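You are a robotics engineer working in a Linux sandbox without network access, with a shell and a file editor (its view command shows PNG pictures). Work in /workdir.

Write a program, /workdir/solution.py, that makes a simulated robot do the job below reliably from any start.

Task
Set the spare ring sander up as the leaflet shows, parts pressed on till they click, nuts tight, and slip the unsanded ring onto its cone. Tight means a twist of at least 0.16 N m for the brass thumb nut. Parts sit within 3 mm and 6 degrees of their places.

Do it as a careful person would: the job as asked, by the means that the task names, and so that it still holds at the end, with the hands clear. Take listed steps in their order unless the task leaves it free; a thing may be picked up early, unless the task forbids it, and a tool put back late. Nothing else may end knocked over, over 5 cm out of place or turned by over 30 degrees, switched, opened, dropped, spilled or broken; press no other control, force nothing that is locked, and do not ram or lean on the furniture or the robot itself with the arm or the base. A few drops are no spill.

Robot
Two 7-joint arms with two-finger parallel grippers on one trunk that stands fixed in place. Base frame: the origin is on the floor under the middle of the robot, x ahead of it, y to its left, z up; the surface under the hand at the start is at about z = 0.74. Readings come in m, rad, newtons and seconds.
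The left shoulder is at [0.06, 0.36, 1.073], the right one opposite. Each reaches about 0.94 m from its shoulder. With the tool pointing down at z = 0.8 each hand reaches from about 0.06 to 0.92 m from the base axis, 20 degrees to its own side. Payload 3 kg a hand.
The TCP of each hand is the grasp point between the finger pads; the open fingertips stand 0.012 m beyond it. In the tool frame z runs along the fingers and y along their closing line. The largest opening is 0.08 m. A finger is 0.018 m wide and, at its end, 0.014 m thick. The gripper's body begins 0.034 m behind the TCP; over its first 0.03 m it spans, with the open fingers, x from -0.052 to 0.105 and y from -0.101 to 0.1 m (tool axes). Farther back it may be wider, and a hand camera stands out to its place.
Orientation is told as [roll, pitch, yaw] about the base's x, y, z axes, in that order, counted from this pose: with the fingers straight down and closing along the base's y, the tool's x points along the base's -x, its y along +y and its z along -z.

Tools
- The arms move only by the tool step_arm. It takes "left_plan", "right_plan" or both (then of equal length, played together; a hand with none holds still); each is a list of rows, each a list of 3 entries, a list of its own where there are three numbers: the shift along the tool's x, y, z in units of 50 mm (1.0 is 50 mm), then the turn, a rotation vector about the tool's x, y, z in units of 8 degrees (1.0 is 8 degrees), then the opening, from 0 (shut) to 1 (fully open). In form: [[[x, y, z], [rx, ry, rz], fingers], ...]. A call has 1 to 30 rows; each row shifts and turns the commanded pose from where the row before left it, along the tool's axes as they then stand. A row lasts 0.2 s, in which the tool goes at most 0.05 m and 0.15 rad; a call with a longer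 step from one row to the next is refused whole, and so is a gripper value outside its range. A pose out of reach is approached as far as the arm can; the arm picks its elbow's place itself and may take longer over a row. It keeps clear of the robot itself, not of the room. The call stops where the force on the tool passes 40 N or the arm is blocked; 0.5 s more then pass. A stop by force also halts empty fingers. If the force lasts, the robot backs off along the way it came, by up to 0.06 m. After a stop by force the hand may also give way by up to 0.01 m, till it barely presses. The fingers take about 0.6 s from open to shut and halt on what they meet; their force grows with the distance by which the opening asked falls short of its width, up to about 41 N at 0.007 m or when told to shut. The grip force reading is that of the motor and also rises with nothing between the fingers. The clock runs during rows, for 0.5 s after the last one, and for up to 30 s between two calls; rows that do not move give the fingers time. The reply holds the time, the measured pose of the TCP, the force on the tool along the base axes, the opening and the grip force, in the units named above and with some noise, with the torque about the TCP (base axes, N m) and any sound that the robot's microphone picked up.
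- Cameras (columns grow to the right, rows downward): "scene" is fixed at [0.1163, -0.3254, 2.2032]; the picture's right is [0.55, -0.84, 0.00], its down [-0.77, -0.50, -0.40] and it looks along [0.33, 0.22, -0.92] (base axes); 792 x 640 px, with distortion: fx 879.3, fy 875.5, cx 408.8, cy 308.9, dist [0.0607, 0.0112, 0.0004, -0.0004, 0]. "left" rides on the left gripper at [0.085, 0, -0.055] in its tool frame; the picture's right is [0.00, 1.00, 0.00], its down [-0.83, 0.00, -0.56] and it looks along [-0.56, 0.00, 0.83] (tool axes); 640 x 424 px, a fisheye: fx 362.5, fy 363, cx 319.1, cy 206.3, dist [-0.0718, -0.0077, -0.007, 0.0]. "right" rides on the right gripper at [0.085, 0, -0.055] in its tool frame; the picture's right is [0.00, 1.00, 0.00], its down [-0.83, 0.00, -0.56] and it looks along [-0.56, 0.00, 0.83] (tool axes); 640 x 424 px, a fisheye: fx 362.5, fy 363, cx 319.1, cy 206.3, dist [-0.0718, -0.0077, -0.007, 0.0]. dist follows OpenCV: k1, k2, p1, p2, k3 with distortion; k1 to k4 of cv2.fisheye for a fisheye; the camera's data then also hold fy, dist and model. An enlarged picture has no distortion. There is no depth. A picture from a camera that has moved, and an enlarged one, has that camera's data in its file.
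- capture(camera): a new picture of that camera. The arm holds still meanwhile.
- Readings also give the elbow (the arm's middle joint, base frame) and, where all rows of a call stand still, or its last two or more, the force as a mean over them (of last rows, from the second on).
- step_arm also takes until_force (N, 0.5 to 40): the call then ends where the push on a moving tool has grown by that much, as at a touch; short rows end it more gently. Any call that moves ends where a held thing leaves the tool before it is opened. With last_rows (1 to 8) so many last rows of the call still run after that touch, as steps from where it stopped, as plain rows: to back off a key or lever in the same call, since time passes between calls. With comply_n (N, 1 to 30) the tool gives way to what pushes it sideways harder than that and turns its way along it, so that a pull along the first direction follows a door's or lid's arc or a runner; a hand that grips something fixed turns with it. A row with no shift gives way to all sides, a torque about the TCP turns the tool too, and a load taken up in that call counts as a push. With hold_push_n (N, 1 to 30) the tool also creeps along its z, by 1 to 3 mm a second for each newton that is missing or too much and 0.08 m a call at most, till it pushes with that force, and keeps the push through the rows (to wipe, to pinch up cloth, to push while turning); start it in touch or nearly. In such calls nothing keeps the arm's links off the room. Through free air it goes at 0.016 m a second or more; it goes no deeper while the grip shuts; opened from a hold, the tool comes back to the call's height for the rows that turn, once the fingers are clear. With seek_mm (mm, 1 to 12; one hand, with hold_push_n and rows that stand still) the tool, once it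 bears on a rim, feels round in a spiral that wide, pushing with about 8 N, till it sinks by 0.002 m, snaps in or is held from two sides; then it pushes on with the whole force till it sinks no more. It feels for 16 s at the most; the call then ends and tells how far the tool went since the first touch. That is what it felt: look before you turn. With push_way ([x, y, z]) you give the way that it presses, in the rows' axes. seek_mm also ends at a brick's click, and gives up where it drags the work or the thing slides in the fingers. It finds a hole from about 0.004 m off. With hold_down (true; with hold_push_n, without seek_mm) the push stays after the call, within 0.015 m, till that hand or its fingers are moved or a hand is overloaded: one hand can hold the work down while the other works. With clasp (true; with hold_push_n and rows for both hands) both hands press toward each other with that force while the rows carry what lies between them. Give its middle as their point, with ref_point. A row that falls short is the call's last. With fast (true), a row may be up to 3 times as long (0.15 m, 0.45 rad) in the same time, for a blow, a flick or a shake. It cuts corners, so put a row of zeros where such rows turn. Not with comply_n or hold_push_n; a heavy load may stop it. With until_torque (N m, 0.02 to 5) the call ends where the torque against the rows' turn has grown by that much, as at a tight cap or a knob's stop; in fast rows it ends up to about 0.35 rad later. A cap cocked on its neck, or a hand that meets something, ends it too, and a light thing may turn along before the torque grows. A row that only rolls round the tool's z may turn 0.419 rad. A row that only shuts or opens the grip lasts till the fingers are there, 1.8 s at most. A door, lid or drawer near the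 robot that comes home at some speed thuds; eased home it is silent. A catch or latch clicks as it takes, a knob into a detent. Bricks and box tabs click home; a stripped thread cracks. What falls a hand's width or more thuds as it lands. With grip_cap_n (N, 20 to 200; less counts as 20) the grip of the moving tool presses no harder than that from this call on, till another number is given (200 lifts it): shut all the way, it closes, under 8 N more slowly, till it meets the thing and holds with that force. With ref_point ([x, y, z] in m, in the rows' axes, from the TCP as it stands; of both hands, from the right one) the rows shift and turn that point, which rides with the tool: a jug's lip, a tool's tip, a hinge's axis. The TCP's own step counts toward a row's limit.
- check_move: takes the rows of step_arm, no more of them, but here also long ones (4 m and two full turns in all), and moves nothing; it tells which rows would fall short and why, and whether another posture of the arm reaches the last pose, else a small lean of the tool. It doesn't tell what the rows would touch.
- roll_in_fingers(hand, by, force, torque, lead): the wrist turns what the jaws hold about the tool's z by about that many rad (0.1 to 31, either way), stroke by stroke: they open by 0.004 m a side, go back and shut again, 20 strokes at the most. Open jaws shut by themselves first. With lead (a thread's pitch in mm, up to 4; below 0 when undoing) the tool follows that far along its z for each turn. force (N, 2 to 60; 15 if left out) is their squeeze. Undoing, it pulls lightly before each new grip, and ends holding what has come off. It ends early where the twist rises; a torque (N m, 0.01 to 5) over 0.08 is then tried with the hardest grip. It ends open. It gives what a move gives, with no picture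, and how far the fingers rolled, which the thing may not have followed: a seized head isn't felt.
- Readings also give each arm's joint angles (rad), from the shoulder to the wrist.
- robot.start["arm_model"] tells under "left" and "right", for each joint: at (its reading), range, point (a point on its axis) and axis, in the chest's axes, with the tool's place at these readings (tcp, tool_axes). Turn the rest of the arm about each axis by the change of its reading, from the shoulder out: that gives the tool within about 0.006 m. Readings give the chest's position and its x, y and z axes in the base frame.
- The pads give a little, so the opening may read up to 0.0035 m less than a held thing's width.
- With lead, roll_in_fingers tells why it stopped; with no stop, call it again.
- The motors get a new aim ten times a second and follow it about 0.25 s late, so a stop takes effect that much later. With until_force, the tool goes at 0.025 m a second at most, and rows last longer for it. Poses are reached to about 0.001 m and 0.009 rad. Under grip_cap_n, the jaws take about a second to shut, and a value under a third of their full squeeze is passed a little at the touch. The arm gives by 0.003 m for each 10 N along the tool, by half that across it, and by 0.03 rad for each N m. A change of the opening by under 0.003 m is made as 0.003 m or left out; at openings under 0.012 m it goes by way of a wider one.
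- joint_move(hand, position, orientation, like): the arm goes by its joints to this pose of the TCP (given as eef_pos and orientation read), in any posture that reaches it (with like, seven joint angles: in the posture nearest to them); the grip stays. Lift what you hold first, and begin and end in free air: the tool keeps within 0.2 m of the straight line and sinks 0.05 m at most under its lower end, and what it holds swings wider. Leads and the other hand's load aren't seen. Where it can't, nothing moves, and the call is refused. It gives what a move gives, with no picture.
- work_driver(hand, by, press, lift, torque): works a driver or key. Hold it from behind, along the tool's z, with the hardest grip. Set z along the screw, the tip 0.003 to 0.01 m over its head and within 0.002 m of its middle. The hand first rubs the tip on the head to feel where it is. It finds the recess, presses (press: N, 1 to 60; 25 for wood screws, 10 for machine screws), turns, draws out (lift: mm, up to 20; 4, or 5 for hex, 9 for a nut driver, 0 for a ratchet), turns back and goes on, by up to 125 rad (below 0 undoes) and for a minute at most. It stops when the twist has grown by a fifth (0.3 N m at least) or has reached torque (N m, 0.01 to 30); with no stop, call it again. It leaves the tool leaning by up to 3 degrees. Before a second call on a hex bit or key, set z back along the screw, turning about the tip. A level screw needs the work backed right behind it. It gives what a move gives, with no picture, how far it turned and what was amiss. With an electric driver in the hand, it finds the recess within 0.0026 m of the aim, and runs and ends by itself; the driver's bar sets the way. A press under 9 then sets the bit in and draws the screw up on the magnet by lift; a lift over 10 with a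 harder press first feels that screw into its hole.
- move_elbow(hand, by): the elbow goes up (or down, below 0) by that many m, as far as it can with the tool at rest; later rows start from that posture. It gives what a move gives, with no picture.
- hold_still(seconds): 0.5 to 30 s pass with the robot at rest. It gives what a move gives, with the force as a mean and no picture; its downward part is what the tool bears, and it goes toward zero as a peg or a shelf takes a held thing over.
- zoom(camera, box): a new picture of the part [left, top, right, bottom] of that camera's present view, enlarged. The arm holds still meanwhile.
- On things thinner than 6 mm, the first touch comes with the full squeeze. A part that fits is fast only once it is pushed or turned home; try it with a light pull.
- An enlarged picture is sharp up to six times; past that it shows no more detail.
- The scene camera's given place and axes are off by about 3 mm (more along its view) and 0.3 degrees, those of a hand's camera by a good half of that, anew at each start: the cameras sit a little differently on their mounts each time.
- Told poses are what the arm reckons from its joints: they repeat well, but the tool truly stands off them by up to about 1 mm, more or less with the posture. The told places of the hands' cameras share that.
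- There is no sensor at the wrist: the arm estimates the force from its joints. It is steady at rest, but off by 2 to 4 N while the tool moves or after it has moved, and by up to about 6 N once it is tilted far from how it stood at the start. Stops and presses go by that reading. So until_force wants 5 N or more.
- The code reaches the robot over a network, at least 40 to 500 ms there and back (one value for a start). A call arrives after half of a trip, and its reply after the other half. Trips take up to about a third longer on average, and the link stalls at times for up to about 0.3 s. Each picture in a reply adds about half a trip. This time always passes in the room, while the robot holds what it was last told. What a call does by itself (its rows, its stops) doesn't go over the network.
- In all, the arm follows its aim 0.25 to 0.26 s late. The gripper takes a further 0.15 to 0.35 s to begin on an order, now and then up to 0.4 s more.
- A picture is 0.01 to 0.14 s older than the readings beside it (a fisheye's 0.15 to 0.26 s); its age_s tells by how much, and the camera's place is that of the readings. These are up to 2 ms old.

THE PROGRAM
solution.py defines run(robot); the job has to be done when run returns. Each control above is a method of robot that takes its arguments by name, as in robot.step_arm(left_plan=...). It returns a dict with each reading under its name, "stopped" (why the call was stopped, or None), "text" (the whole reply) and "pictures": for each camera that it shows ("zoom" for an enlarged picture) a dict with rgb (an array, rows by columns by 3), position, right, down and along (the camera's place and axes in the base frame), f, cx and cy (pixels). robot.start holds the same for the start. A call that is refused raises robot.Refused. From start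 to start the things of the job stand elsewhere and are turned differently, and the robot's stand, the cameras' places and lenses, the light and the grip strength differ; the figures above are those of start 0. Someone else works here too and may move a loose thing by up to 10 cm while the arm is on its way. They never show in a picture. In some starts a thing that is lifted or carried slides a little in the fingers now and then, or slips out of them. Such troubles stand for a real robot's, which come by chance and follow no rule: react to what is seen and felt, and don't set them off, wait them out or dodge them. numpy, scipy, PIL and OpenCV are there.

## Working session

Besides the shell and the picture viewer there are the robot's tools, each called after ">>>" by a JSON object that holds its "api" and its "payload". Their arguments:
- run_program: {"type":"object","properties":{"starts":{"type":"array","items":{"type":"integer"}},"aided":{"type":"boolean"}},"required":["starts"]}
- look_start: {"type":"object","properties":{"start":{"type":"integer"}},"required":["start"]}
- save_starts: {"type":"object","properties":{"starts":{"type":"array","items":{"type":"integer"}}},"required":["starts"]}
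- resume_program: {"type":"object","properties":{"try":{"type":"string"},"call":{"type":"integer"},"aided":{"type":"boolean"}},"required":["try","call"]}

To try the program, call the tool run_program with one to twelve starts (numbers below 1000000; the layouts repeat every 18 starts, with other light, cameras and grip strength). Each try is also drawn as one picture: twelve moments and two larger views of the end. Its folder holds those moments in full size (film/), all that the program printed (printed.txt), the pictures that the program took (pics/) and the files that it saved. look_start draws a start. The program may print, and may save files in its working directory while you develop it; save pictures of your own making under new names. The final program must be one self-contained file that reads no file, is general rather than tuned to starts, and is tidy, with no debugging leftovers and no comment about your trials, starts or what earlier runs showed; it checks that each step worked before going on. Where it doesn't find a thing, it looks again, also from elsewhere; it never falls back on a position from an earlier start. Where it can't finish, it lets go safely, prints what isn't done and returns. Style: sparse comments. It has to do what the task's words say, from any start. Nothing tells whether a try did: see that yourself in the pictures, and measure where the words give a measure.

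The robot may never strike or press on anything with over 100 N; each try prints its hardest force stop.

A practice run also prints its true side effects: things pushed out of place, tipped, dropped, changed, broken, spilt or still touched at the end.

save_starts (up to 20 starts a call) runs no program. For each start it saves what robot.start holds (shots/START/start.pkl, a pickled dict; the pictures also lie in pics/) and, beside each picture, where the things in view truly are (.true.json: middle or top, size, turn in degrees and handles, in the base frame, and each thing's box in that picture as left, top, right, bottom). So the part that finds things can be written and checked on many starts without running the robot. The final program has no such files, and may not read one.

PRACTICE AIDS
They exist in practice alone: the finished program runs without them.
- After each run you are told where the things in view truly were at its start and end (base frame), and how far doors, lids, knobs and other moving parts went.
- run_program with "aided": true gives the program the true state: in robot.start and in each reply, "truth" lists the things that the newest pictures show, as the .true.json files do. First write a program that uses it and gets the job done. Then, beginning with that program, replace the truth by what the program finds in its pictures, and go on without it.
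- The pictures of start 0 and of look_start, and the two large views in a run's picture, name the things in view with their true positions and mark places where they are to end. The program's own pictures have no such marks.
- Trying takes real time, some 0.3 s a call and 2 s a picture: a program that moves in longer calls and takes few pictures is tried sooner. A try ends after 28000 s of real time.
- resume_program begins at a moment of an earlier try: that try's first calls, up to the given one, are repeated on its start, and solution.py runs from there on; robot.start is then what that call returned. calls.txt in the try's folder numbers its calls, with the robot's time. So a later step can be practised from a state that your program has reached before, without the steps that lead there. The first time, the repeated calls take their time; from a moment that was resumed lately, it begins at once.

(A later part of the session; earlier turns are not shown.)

View /workdir/pics/m.png

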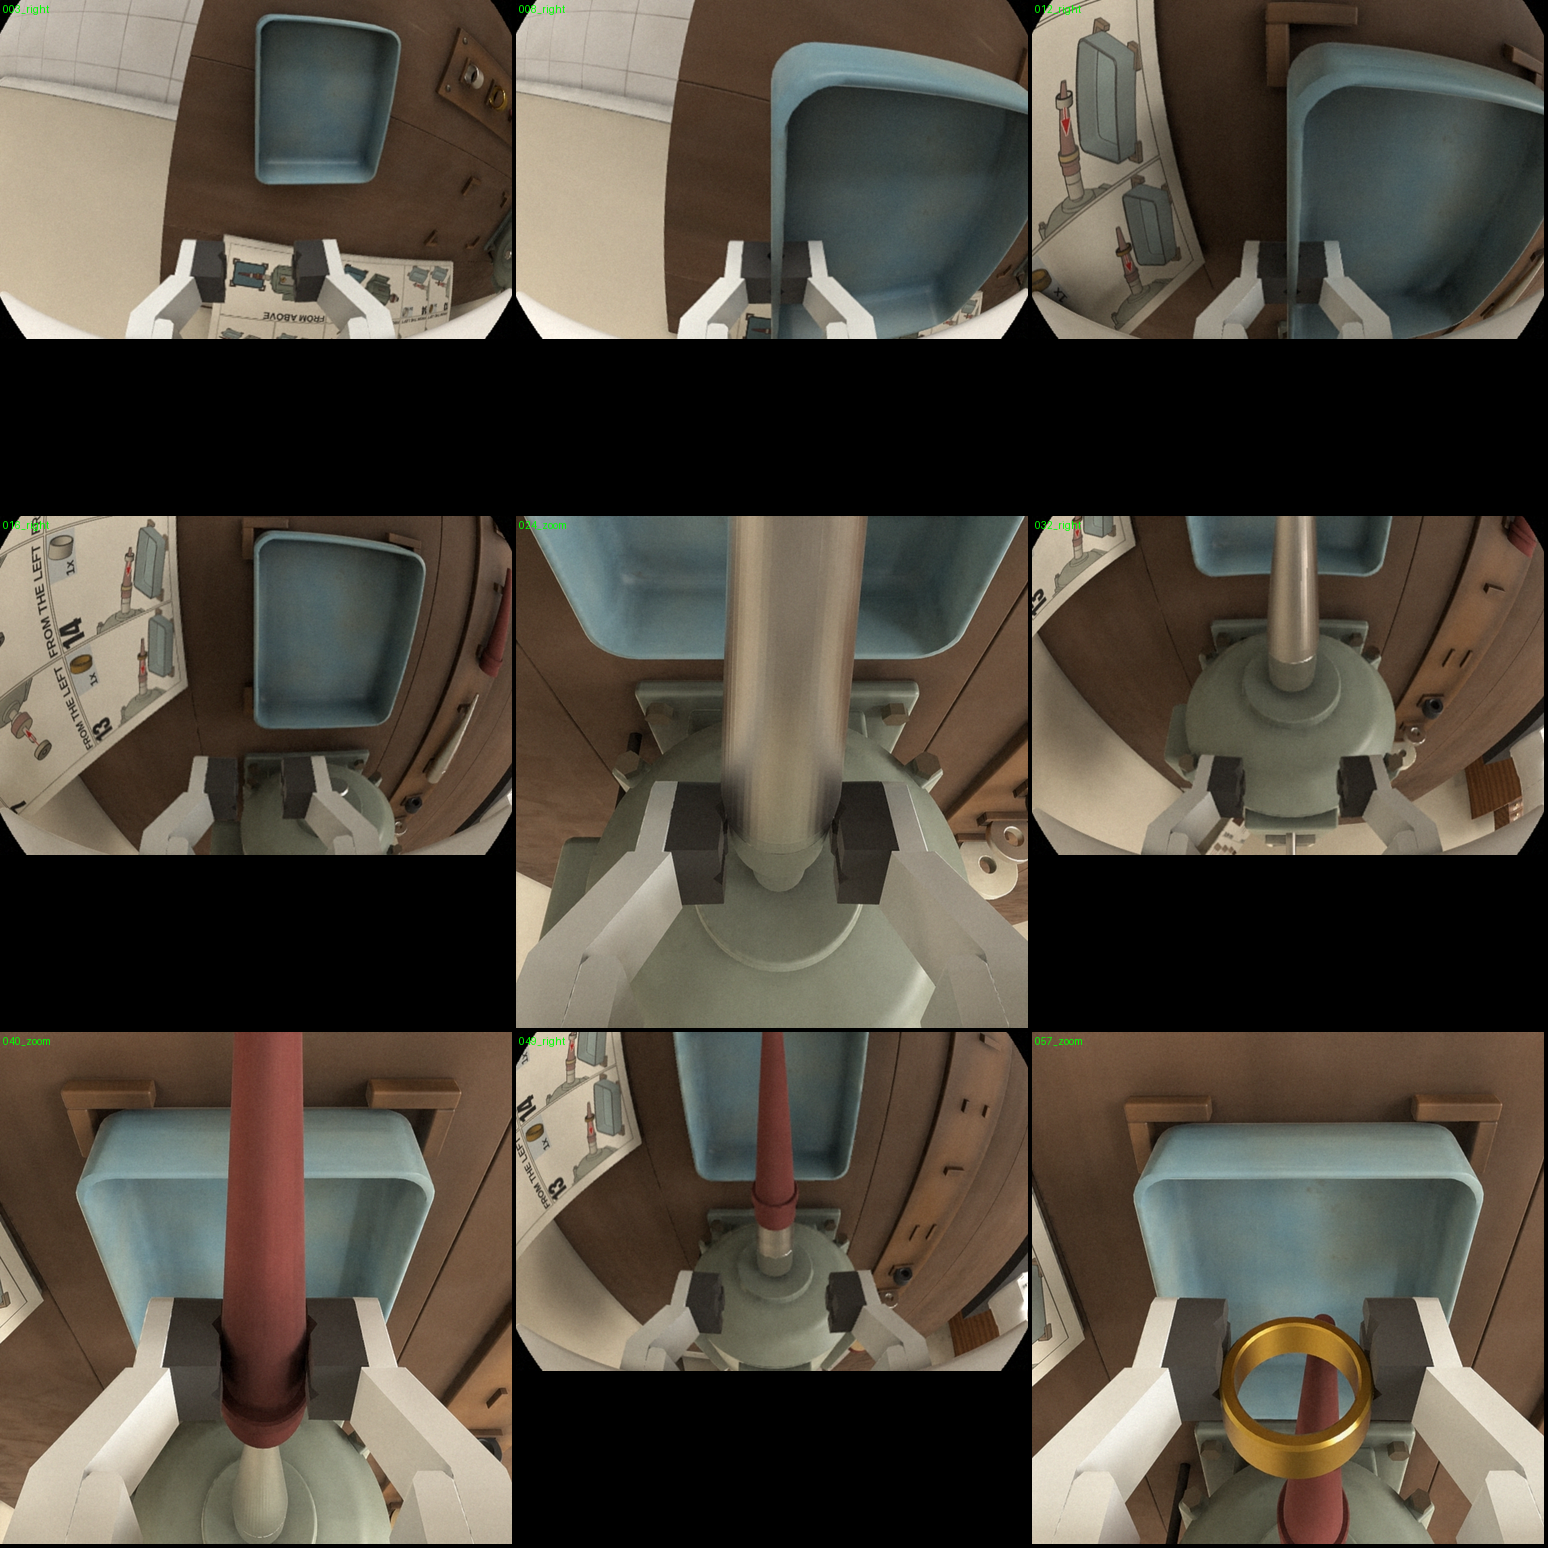

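```bash
cd /workdir; ls; ls dev runs; cat dev/lib0.py
```

```text
dev
pics
runs
shots
solution.py
start0
dev:
e1.py
e2.py
e3.py
e4.py
e5.py
e6.py
lib0.py
meas.py
mont.py
pp.sh

runs:
002_start15
003_start0
004_start0
005_start0
006_start0
007_start15
007_start5
007_start7
008_start11
008_start5
008_start7
import json, time
import numpy as np, cv2
from scipy.spatial.transform import Rotation as Rot
np.set_printoptions(precision=4, suppress=True, linewidth=160)
R0 = np.diag([-1., 1., -1.])
def ori(roll=0, pitch=0, yaw=0):
    return Rot.from_euler('xyz', [roll, pitch, yaw], degrees=True).as_matrix() @ R0
def yp(yaw=0, tilt=0):
    """yaw about base z, then tilt about the tool's y"""
    return Rot.from_euler('z', yaw, degrees=True).as_matrix() @ R0 @ Rot.from_euler('y', tilt, degrees=True).as_matrix()
def project(pic, P):
    P = np.atleast_2d(P) - pic['position']
    x, y, z = P @ pic['right'], P @ pic['down'], P @ pic['along']
    m = pic.get('model'); fy = pic.get('fy', pic['f'])
    if m == 'fisheye':
        r = np.hypot(x, y) + 1e-12; t = np.arctan2(r, z); k = pic['dist']
        s = t * (1 + k[0]*t**2 + k[1]*t**4 + k[2]*t**6 + k[3]*t**8) / r
        u, v = x*s, y*s
    elif m == 'radial':
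        a, b = x/z, y/z; k1, k2, p1, p2, k3 = pic['dist']; r2 = a*a+b*b
        s = 1 + k1*r2 + k2*r2**2 + k3*r2**3
        u = a*s + 2*p1*a*b + p2*(r2+2*a*a); v = b*s + p1*(r2+2*b*b) + 2*p2*a*b
    else:
        u, v = x/z, y/z
    return np.c_[u*pic['f']+pic['cx'], v*fy+pic['cy']]
class Arm:
    def __init__(s, robot, side):
        s.robot, s.side = robot, side
        s.take(robot.start); s.grip = min(1., s.opening/0.08)
    def take(s, r):
        s.r = r
        if s.side+'_eef_pos' in r:
            s.p = np.array(r[s.side+'_eef_pos']); s.R = Rot.from_euler('xyz', r[s.side+'_orientation']).as_matrix() @ R0
            s.opening = r[s.side+'_opening']; s.F = np.array(r[s.side+'_ft_force']); s.q = r.get(s.side+'_joint angles')
        return r
    def rows(s, way, grip=None, step=0.04, turn=0.12):
        g = s.grip if grip is None else grip
        p, R = s.p, s.R; out = []
        for P, Q in way:
            P = np.array(P, float); Q = R if Q is None else Q
            rv = Rot.from_matrix(R.T @ Q).as_rotvec()
            n = max(1, int(np.ceil(max(np.linalg.norm(P-p)/step, np.linalg.norm(rv)/turn))))
            dR = Rot.from_rotvec(rv/n).as_matrix()
            for i in range(n):
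                out.append([(R.T @ (P-p)/n/0.05).tolist(), (rv/n/np.radians(8)).tolist(), g]); R = R @ dR
            p = P
        s.grip = g
        return out
    def play(s, rows, **kw):
        for i in range(0, len(rows), 30):
            r = s.take(s.robot.step_arm(**{s.side+'_plan': rows[i:i+30]}, **kw))
            if r['stopped']: print('STOPPED', r['stopped']); break
        return r
    def go(s, P, Q=None, grip=None, step=0.04, turn=0.12, **kw):
        return s.play(s.rows([(P, Q)], grip, step, turn), **kw)
    def still(s, n=1, grip=None, **kw):
        if grip is not None: s.grip = grip
        return s.play([[[0,0,0],[0,0,0],s.grip]]*n, **kw)
    def cap(s):
        s.pic = s.robot.capture(camera=s.side)['pictures'][s.side]; return s.pic
    def zoom(s, P, k=4, pic=None):
        pic = pic or s.cap()
        u, v = project(pic, P)[0]; h, w = pic['rgb'].shape[:2]
        bw, bh = w/k/2, h/k/2
        u = min(max(u, bw), w-bw); v = min(max(v, bh), h-bh)
        r = s.robot.zoom(camera=s.side, box=[int(u-bw), int(v-bh), int(u+bw), int(v+bh)])
        return r['pictures']['zoom']
def truth(r, name):
    return [t for t in r['truth'] if t['name'] == name]
CAM = np.array([0.085, 0, -0.055]); ALONG = np.array([-0.5627, 0, 0.8267])
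def look(a, P, yaw, tilt, d, k=3, via=True, cap=True):
    R = yp(yaw, tilt); P = np.array(P, float)
    T = P - R @ (CAM + d*ALONG)
    way = []
    if via:
        h = max(a.p[2], T[2], 1.02)
        way = [([a.p[0], a.p[1], h], None), ([T[0], T[1], h], R)]
    a.play(a.rows(way + [(T, R)], step=0.049, turn=0.148) + [[[0,0,0],[0,0,0],a.grip]]*2)
    print('look', P, 'err', a.p - T)
    if k: return zoomc(a, k)
def zoomc(a, k, u=319, v=206):
    b = 424/k/2
    return a.robot.zoom(camera=a.side, box=[int(u-b), int(v-b), int(u+b), int(v+b)])['pictures']['zoom']
def brief(r, side):
    keep = [l for l in r['text'].split('\n') if not any(l.startswith(k) for k in ('left_','right_','chest','time_s','left joints','right joints'))]
    return f"t={r.get('time_s')} p={r.get(side+'_eef_pos')} o={r.get(side+'_orientation')} F={r.get(side+'_ft_force')} T={r.get(side+'_ft_torque')} op={r.get(side+'_opening')} g={r.get(side+'_gripper_force')} stop={r['stopped']} {keep}"
def tr(robot, name, cam='scene'):
    r = robot.capture(camera=cam)
    return [(t['centre'], t['yaw'], t['tilt']) for t in r['truth'] if t['name']==name]
```

```bash
cd /workdir; cat dev/e6.py; cat dev/meas.py; cat dev/pp.sh; cat dev/mont.py
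```

```text
T0=time.time()
def run(robot):
    L, Rr = Arm(robot,'left'), Arm(robot,'right')
    def say(tag,a=L): print(tag, 'W%.0f'%(time.time()-T0), brief(a.r,a.side).replace('the force on the tool changed by as much as was asked','UF').replace("; the commanded pose now lies on the row's line, as far along as the tool got",''))
    th=robot.start['truth']; d=[t for t in th if t['name']=='emery drum'][0]['centre']
    F=np.array([d[0]+0.175,d[1]-0.305,0]); 
    cov=[t for t in th if t['name']=='capacitor cover'][0]
    def slide(a,name,c,sgn,tilt,off,w,start,end,press):
        R=yp(-90*sgn,tilt); e=np.array([0,sgn,0.]); c=np.array(c)+[F[0]-0.175,F[1],0]
        g=c+off*e; g[2]=max(g[2]+0.002,0.7558+0.012*np.cos(np.radians(tilt))+0.007*abs(np.sin(np.radians(tilt))))
        a.play(a.rows([([a.p[0],a.p[1],0.92],None),([g[0],g[1],0.9],R),(g+[0,0,0.02],R)],grip=min(1,(w+0.016)/0.08)))
        a.go(g,R); a.still(1,grip=0); say(name+' shut',a); h=a.p-c
        S=F+[0,0,0.828]+h
        a.play(a.rows([([g[0],g[1],0.9],R),(S+e*(start+0.01)+[0,0,0.06],R),(S+e*(start+0.01),R)])); a.go(S+e*(start+0.005),R); say('pre',a)
        print([(t['centre'],t['yaw'],t['tilt']) for t in robot.zoom(camera=a.side,box=[169,120,469,420])['truth'] if t['name']==name])
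        a.go(S+e*(end-0.004),R,until_force=8,step=0.004); say('touch',a); print('  along',(a.p-S)@e)
        for f in press:
            a.still(6,hold_push_n=f,push_way=list(-e@a.R)); say(f'push{f}',a); print('  along',(a.p-S)@e)
        a.still(1,grip=min(1,(w+0.012)/0.08)); a.go(a.p-0.06*a.R[:,2]); say('clear',a)
        print([(t['centre'],t['yaw'],t['tilt']) for t in robot.capture(camera=a.side)['truth'] if t['name']==name])
    if cov['yaw']==60:
        Rr.go([0.45,-0.45,1.12], yp(0))
        slide(L,'steel flange',[0,0.245,0.7645],1,-25,0.002,0.033,0.187,0.115,[10])
        slide(L,'emery drum',[0,0.305,0.7745],1,-15,0.003,0.053,0.192,0.130,[10])
        slide(L,'hard felt wheel',[0,0.18,0.7715],1,0,0.004,0.047,0.189,0.147,[10])
        slide(L,'steel flange',[0,0.12,0.7645],1,0,0.006,0.033,0.187,0.159,[10])
        slide(L,'black locking collar',[0,0.055,0.761],1,0,0.004,0.026,0.189,0.171,[12,20,29])
    elif cov['yaw']==-140:
        L.go([0.45,0.45,1.12], yp(0))
        c=np.array([0.651,-0.475,0.758]); ya=np.radians(-164); u=np.array([-np.sin(ya),np.cos(ya),0]); R=yp(16)
        g=c+u*0.0535+[0,0,0.012]
        Rr.go(g+[0,0,0.15],R,grip=0.3); Rr.cap(); Rr.go(g); Rr.still(1,grip=0); say('pan shut',Rr); Rr.go(g+[0,0,0.07]); say('pan up',Rr)
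        print([(t['centre'],t['yaw'],t['tilt']) for t in robot.capture(camera='right')['truth'] if 'pan' in t['name']])
        G=F+[0.0535,-0.195,0.77]
        Rr.go(G+[0,0,0.07],yp(90)); Rr.go(G+[0,0,0.012]); Rr.cap(); Rr.go(G-[0,0,0.005],until_force=5,step=0.002); say('pan down',Rr); Rr.still(1,grip=0.2); Rr.go(Rr.p+[0,0,0.1])
        print([(t['centre'],t['yaw'],t['tilt']) for t in robot.capture(camera='right')['truth'] if 'pan' in t['name']])
        slide(Rr,'steel taper',[0,-0.0095-0.022,0.76],-1,-20,0.0,0.023,0.123+0.022,0.118,[12,20,29])
        slide(Rr,'sandpaper cone',[0,-0.175-0.030,0.761],-1,-10,0.0,0.027,0.237+0.03,0.14,[12,20,29])
        slide(Rr,'brass clamp ring',[0,-0.325,0.762],-1,0,0.006,0.028,0.25,0.15,[12,20,29])
        slide(Rr,'unsanded ring',[0,-0.38,0.759],-1,0,0.005,0.022,0.25,0.16,[6])
    else:
        Rr.go([0.45,-0.45,1.12], yp(0))
        c=np.array(cov['centre']); R=yp(cov['yaw'])
        R=yp(cov['yaw']-180,-8); L.go([c[0],c[1],1.0],R,grip=0.85); L.go([c[0],c[1],0.770],R); L.still(1,grip=0); say('shut')
        L.go(L.p+[0,0,0.25]); L.go(F+[0,0,1.02],yp(-90,-8)); L.go(F+[0,0,0.957+0.03+0.004]); L.still(2); say('above studs'); L.cap()
        L.go(F+[0,0,0.92],until_force=6,step=0.004); say('touch')
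        L.still(6,hold_push_n=12); say('push12'); L.still(6,hold_push_n=25); say('push25')
        L.still(1,grip=0.85); L.go(L.p+[0,0,0.08]); print(tr(robot,'capacitor cover','left'))
        c=np.array([0.461,0.263,0.748])
        L.go([c[0],c[1],1.0],yp(0),grip=0.45); L.go([c[0],c[1],0.7555]); say('at'); L.still(1,grip=0); say('shut')
        L.go(L.p+[0,0,0.24]); S=F+[0,0.0365,0]
        L.go(S+[0,0,1.0],yp(85)); L.go(S+[0,0,0.957+0.0155+0.003]); L.still(2); say('above stud')
        L.go(S+[0,0,0.95],until_force=5,step=0.002); say('touch'); print(tr(robot,'brass thumb nut','left'))
        L.still(1,grip=0.42)
        for i in range(9):
            L.still(1,grip=0.0,grip_cap_n=20); say('grip')
            L.play([[[0,0,0.4/6.283*0.02],[0,0,0.4/np.radians(8)],0]]*13,until_torque=0.12); say('turn')
            if L.r['stopped']: break
            L.play([[[0,0,0],[0,0,0],0.42]]+[[[0,0,0],[0,0,-0.4/np.radians(8)],0.42]]*13); say('back')
        print(tr(robot,'brass thumb nut','left'))
        L.still(1,grip=0.42,grip_cap_n=200)
        L.take(robot.roll_in_fingers(hand='left',by=6,lead=1.0,torque=0.2)); say('roll'); print(tr(robot,'brass thumb nut','left'))
        L.take(robot.roll_in_fingers(hand='left',by=6,lead=1.0,torque=0.3)); say('roll'); print(tr(robot,'brass thumb nut','left'))
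import json, numpy as np, cv2, sys
sys.path.insert(0,'/workdir/dev')
from lib0 import *
from scipy.optimize import least_squares
def load(path):
    d=json.load(open(path+'.json')); 
    for k in ('position','right','down','along','dist'):
        if k in d: d[k]=np.array(d[k],float)
    d['rgb']=cv2.imread(path+'.png')[:,:,::-1].copy(); return d
def ray(p,uv):
    d=p['along']+p['right']*(uv[0]-p['cx'])/p['f']+p['down']*(uv[1]-p['cy'])/p['f']; return d/np.linalg.norm(d)
def fix(p,c):
    A=np.c_[p['right'],p['down'],p['along']]; B=A@Rot.from_rotvec(c[3:6]).as_matrix()
    q=dict(p); q['position']=p['position']+A@c[:3]; q['right'],q['down'],q['along']=B.T; return q
def plane(p,uv,ax,val):
    d=ray(p,uv); return p['position']+d*(val-p['position'][ax])/d[ax]
#!/bin/bash
sed -e 's/; the commanded pose now lies[^]]*//' -e 's/stopped in row/row/g' -e 's/the force on the tool changed by as much as was asked/UF/' -e "s/'stops so far[^']*',\?//" -e 's/(the readings are from after the stop)[^]]*//' -e 's/ o=\[[^]]*\]//' -e 's/ T=\[[^]]*\]//' $1 | grep -v ^STOPPED | cut -c1-${2:-200}
import sys
from PIL import Image, ImageDraw
def mont(files, out, cols=2, scale=1.0):
    ims=[Image.open(f).convert('RGB') for f in files]
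    ims=[i.resize((int(i.width*scale),int(i.height*scale)),Image.LANCZOS) for i in ims]
    w=max(i.width for i in ims)+4; h=max(i.height for i in ims)+4
    W=Image.new('RGB',(w*cols,h*((len(ims)+cols-1)//cols)))
    d=ImageDraw.Draw(W)
    for k,(im,f) in enumerate(zip(ims,files)):
        W.paste(im,((k%cols)*w,(k//cols)*h)); d.text(((k%cols)*w+3,(k//cols)*h+3),f.split('/')[-1][:-4],fill=(0,255,0))
    W.save(out)
if __name__=='__main__':
    mont(sys.argv[4:],sys.argv[1],int(sys.argv[2]),float(sys.argv[3]))
```

View /workdir/start0/pics/000_scene.png

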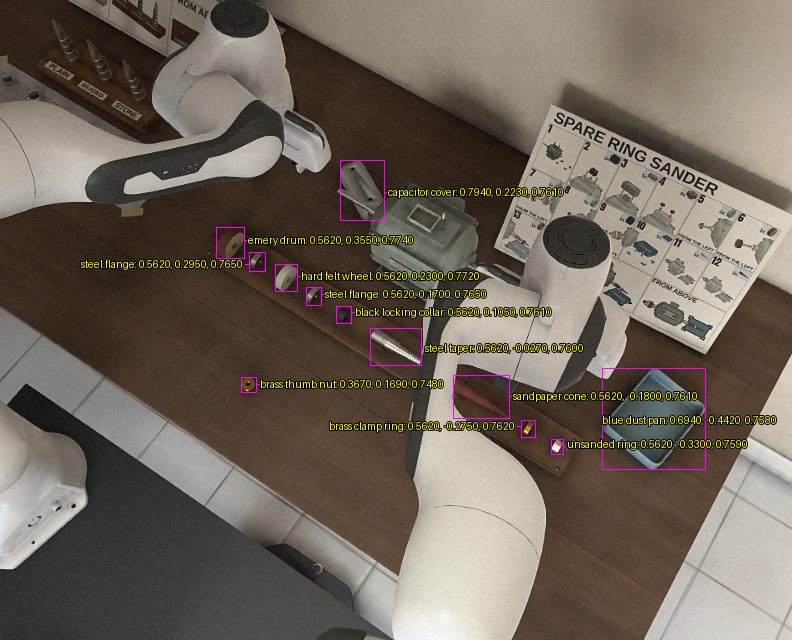

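```bash
cd /workdir; ls runs/002_start15/pics runs/003_start0/pics | head -80; ls runs/008_start7 runs/008_start7/pics; cat runs/008_start7/calls.txt | cut -c1-120 | tail -70
```

```text
runs/002_start15/pics:
000_left.json
000_left.png
000_right.json
000_right.png
000_scene.json
000_scene.png
001_zoom.json
001_zoom.png
002_zoom.json
002_zoom.png
003_zoom.json
003_zoom.png
004_zoom.json
004_zoom.png
005_zoom.json
005_zoom.png

runs/003_start0/pics:
000_left.json
000_left.png
000_right.json
000_right.png
000_scene.json
000_scene.png
003_left.json
003_left.png
004_zoom.json
004_zoom.png
007_left.json
007_left.png
008_zoom.json
008_zoom.png
runs/008_start7:
calls.txt
film
film.png
pics
printed.txt
solution.py

runs/008_start7/pics:
000_left.json
000_left.png
000_right.json
000_right.png
000_scene.json
000_scene.png
003_right.json
003_right.png
008_right.json
008_right.png
012_right.json
012_right.png
016_right.json
016_right.png
024_zoom.json
024_zoom.png
032_right.json
032_right.png
040_zoom.json
040_zoom.png
049_right.json
049_right.png
057_zoom.json
057_zoom.png
065_right.json
065_right.png
073_zoom.json
073_zoom.png
079_right.json
079_right.png
1 2.0 s step_arm
2 4.6 s step_arm
3 4.6 s capture
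4 6.2 s step_arm
5 7.3 s step_arm
6 8.3 s step_arm
7 8.4 s capture
8 11.4 s step_arm
9 12.3 s step_arm
10 12.4 s capture
11 13.7 s step_arm
12 14.8 s step_arm
13 16.0 s step_arm
14 16.1 s capture
15 19.4 s step_arm
16 20.2 s step_arm
17 21.2 s step_arm
18 24.2 s step_arm
19 25.0 s step_arm
20 25.1 s zoom
21 26.8 s step_arm
22 28.5 s step_arm
23 30.3 s step_arm
24 32.1 s step_arm
25 34.1 s step_arm
26 35.1 s step_arm
27 35.2 s capture
28 38.4 s step_arm
29 39.9 s step_arm
30 41.6 s step_arm
31 44.4 s step_arm
32 45.1 s step_arm
33 45.2 s zoom
34 51.1 s step_arm
35 52.9 s step_arm
36 54.6 s step_arm
37 56.4 s step_arm
38 58.4 s step_arm
39 59.4 s step_arm
40 59.5 s capture
41 62.1 s step_arm
42 62.9 s step_arm
43 64.6 s step_arm
44 67.3 s step_arm
45 68.1 s step_arm
46 68.2 s zoom
47 69.4 s step_arm
48 71.2 s step_arm
49 73.0 s step_arm
50 74.8 s step_arm
51 76.4 s step_arm
52 77.3 s step_arm
53 77.4 s capture
54 80.2 s step_arm
55 81.0 s step_arm
56 82.2 s step_arm
57 85.2 s step_arm
58 86.0 s step_arm
59 86.0 s zoom
60 87.2 s step_arm
61 89.0 s step_arm
62 90.4 s step_arm
63 91.4 s step_arm
64 91.4 s capture
```

```bash
cd /workdir; python dev/mont.py /tmp/leaf.png 2 1.0 runs/002_start15/pics/00[2345]_zoom.png; python -c "
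from PIL import Image; print(Image.open('/tmp/leaf.png').size)"
```

```text
(1592, 1286)
```

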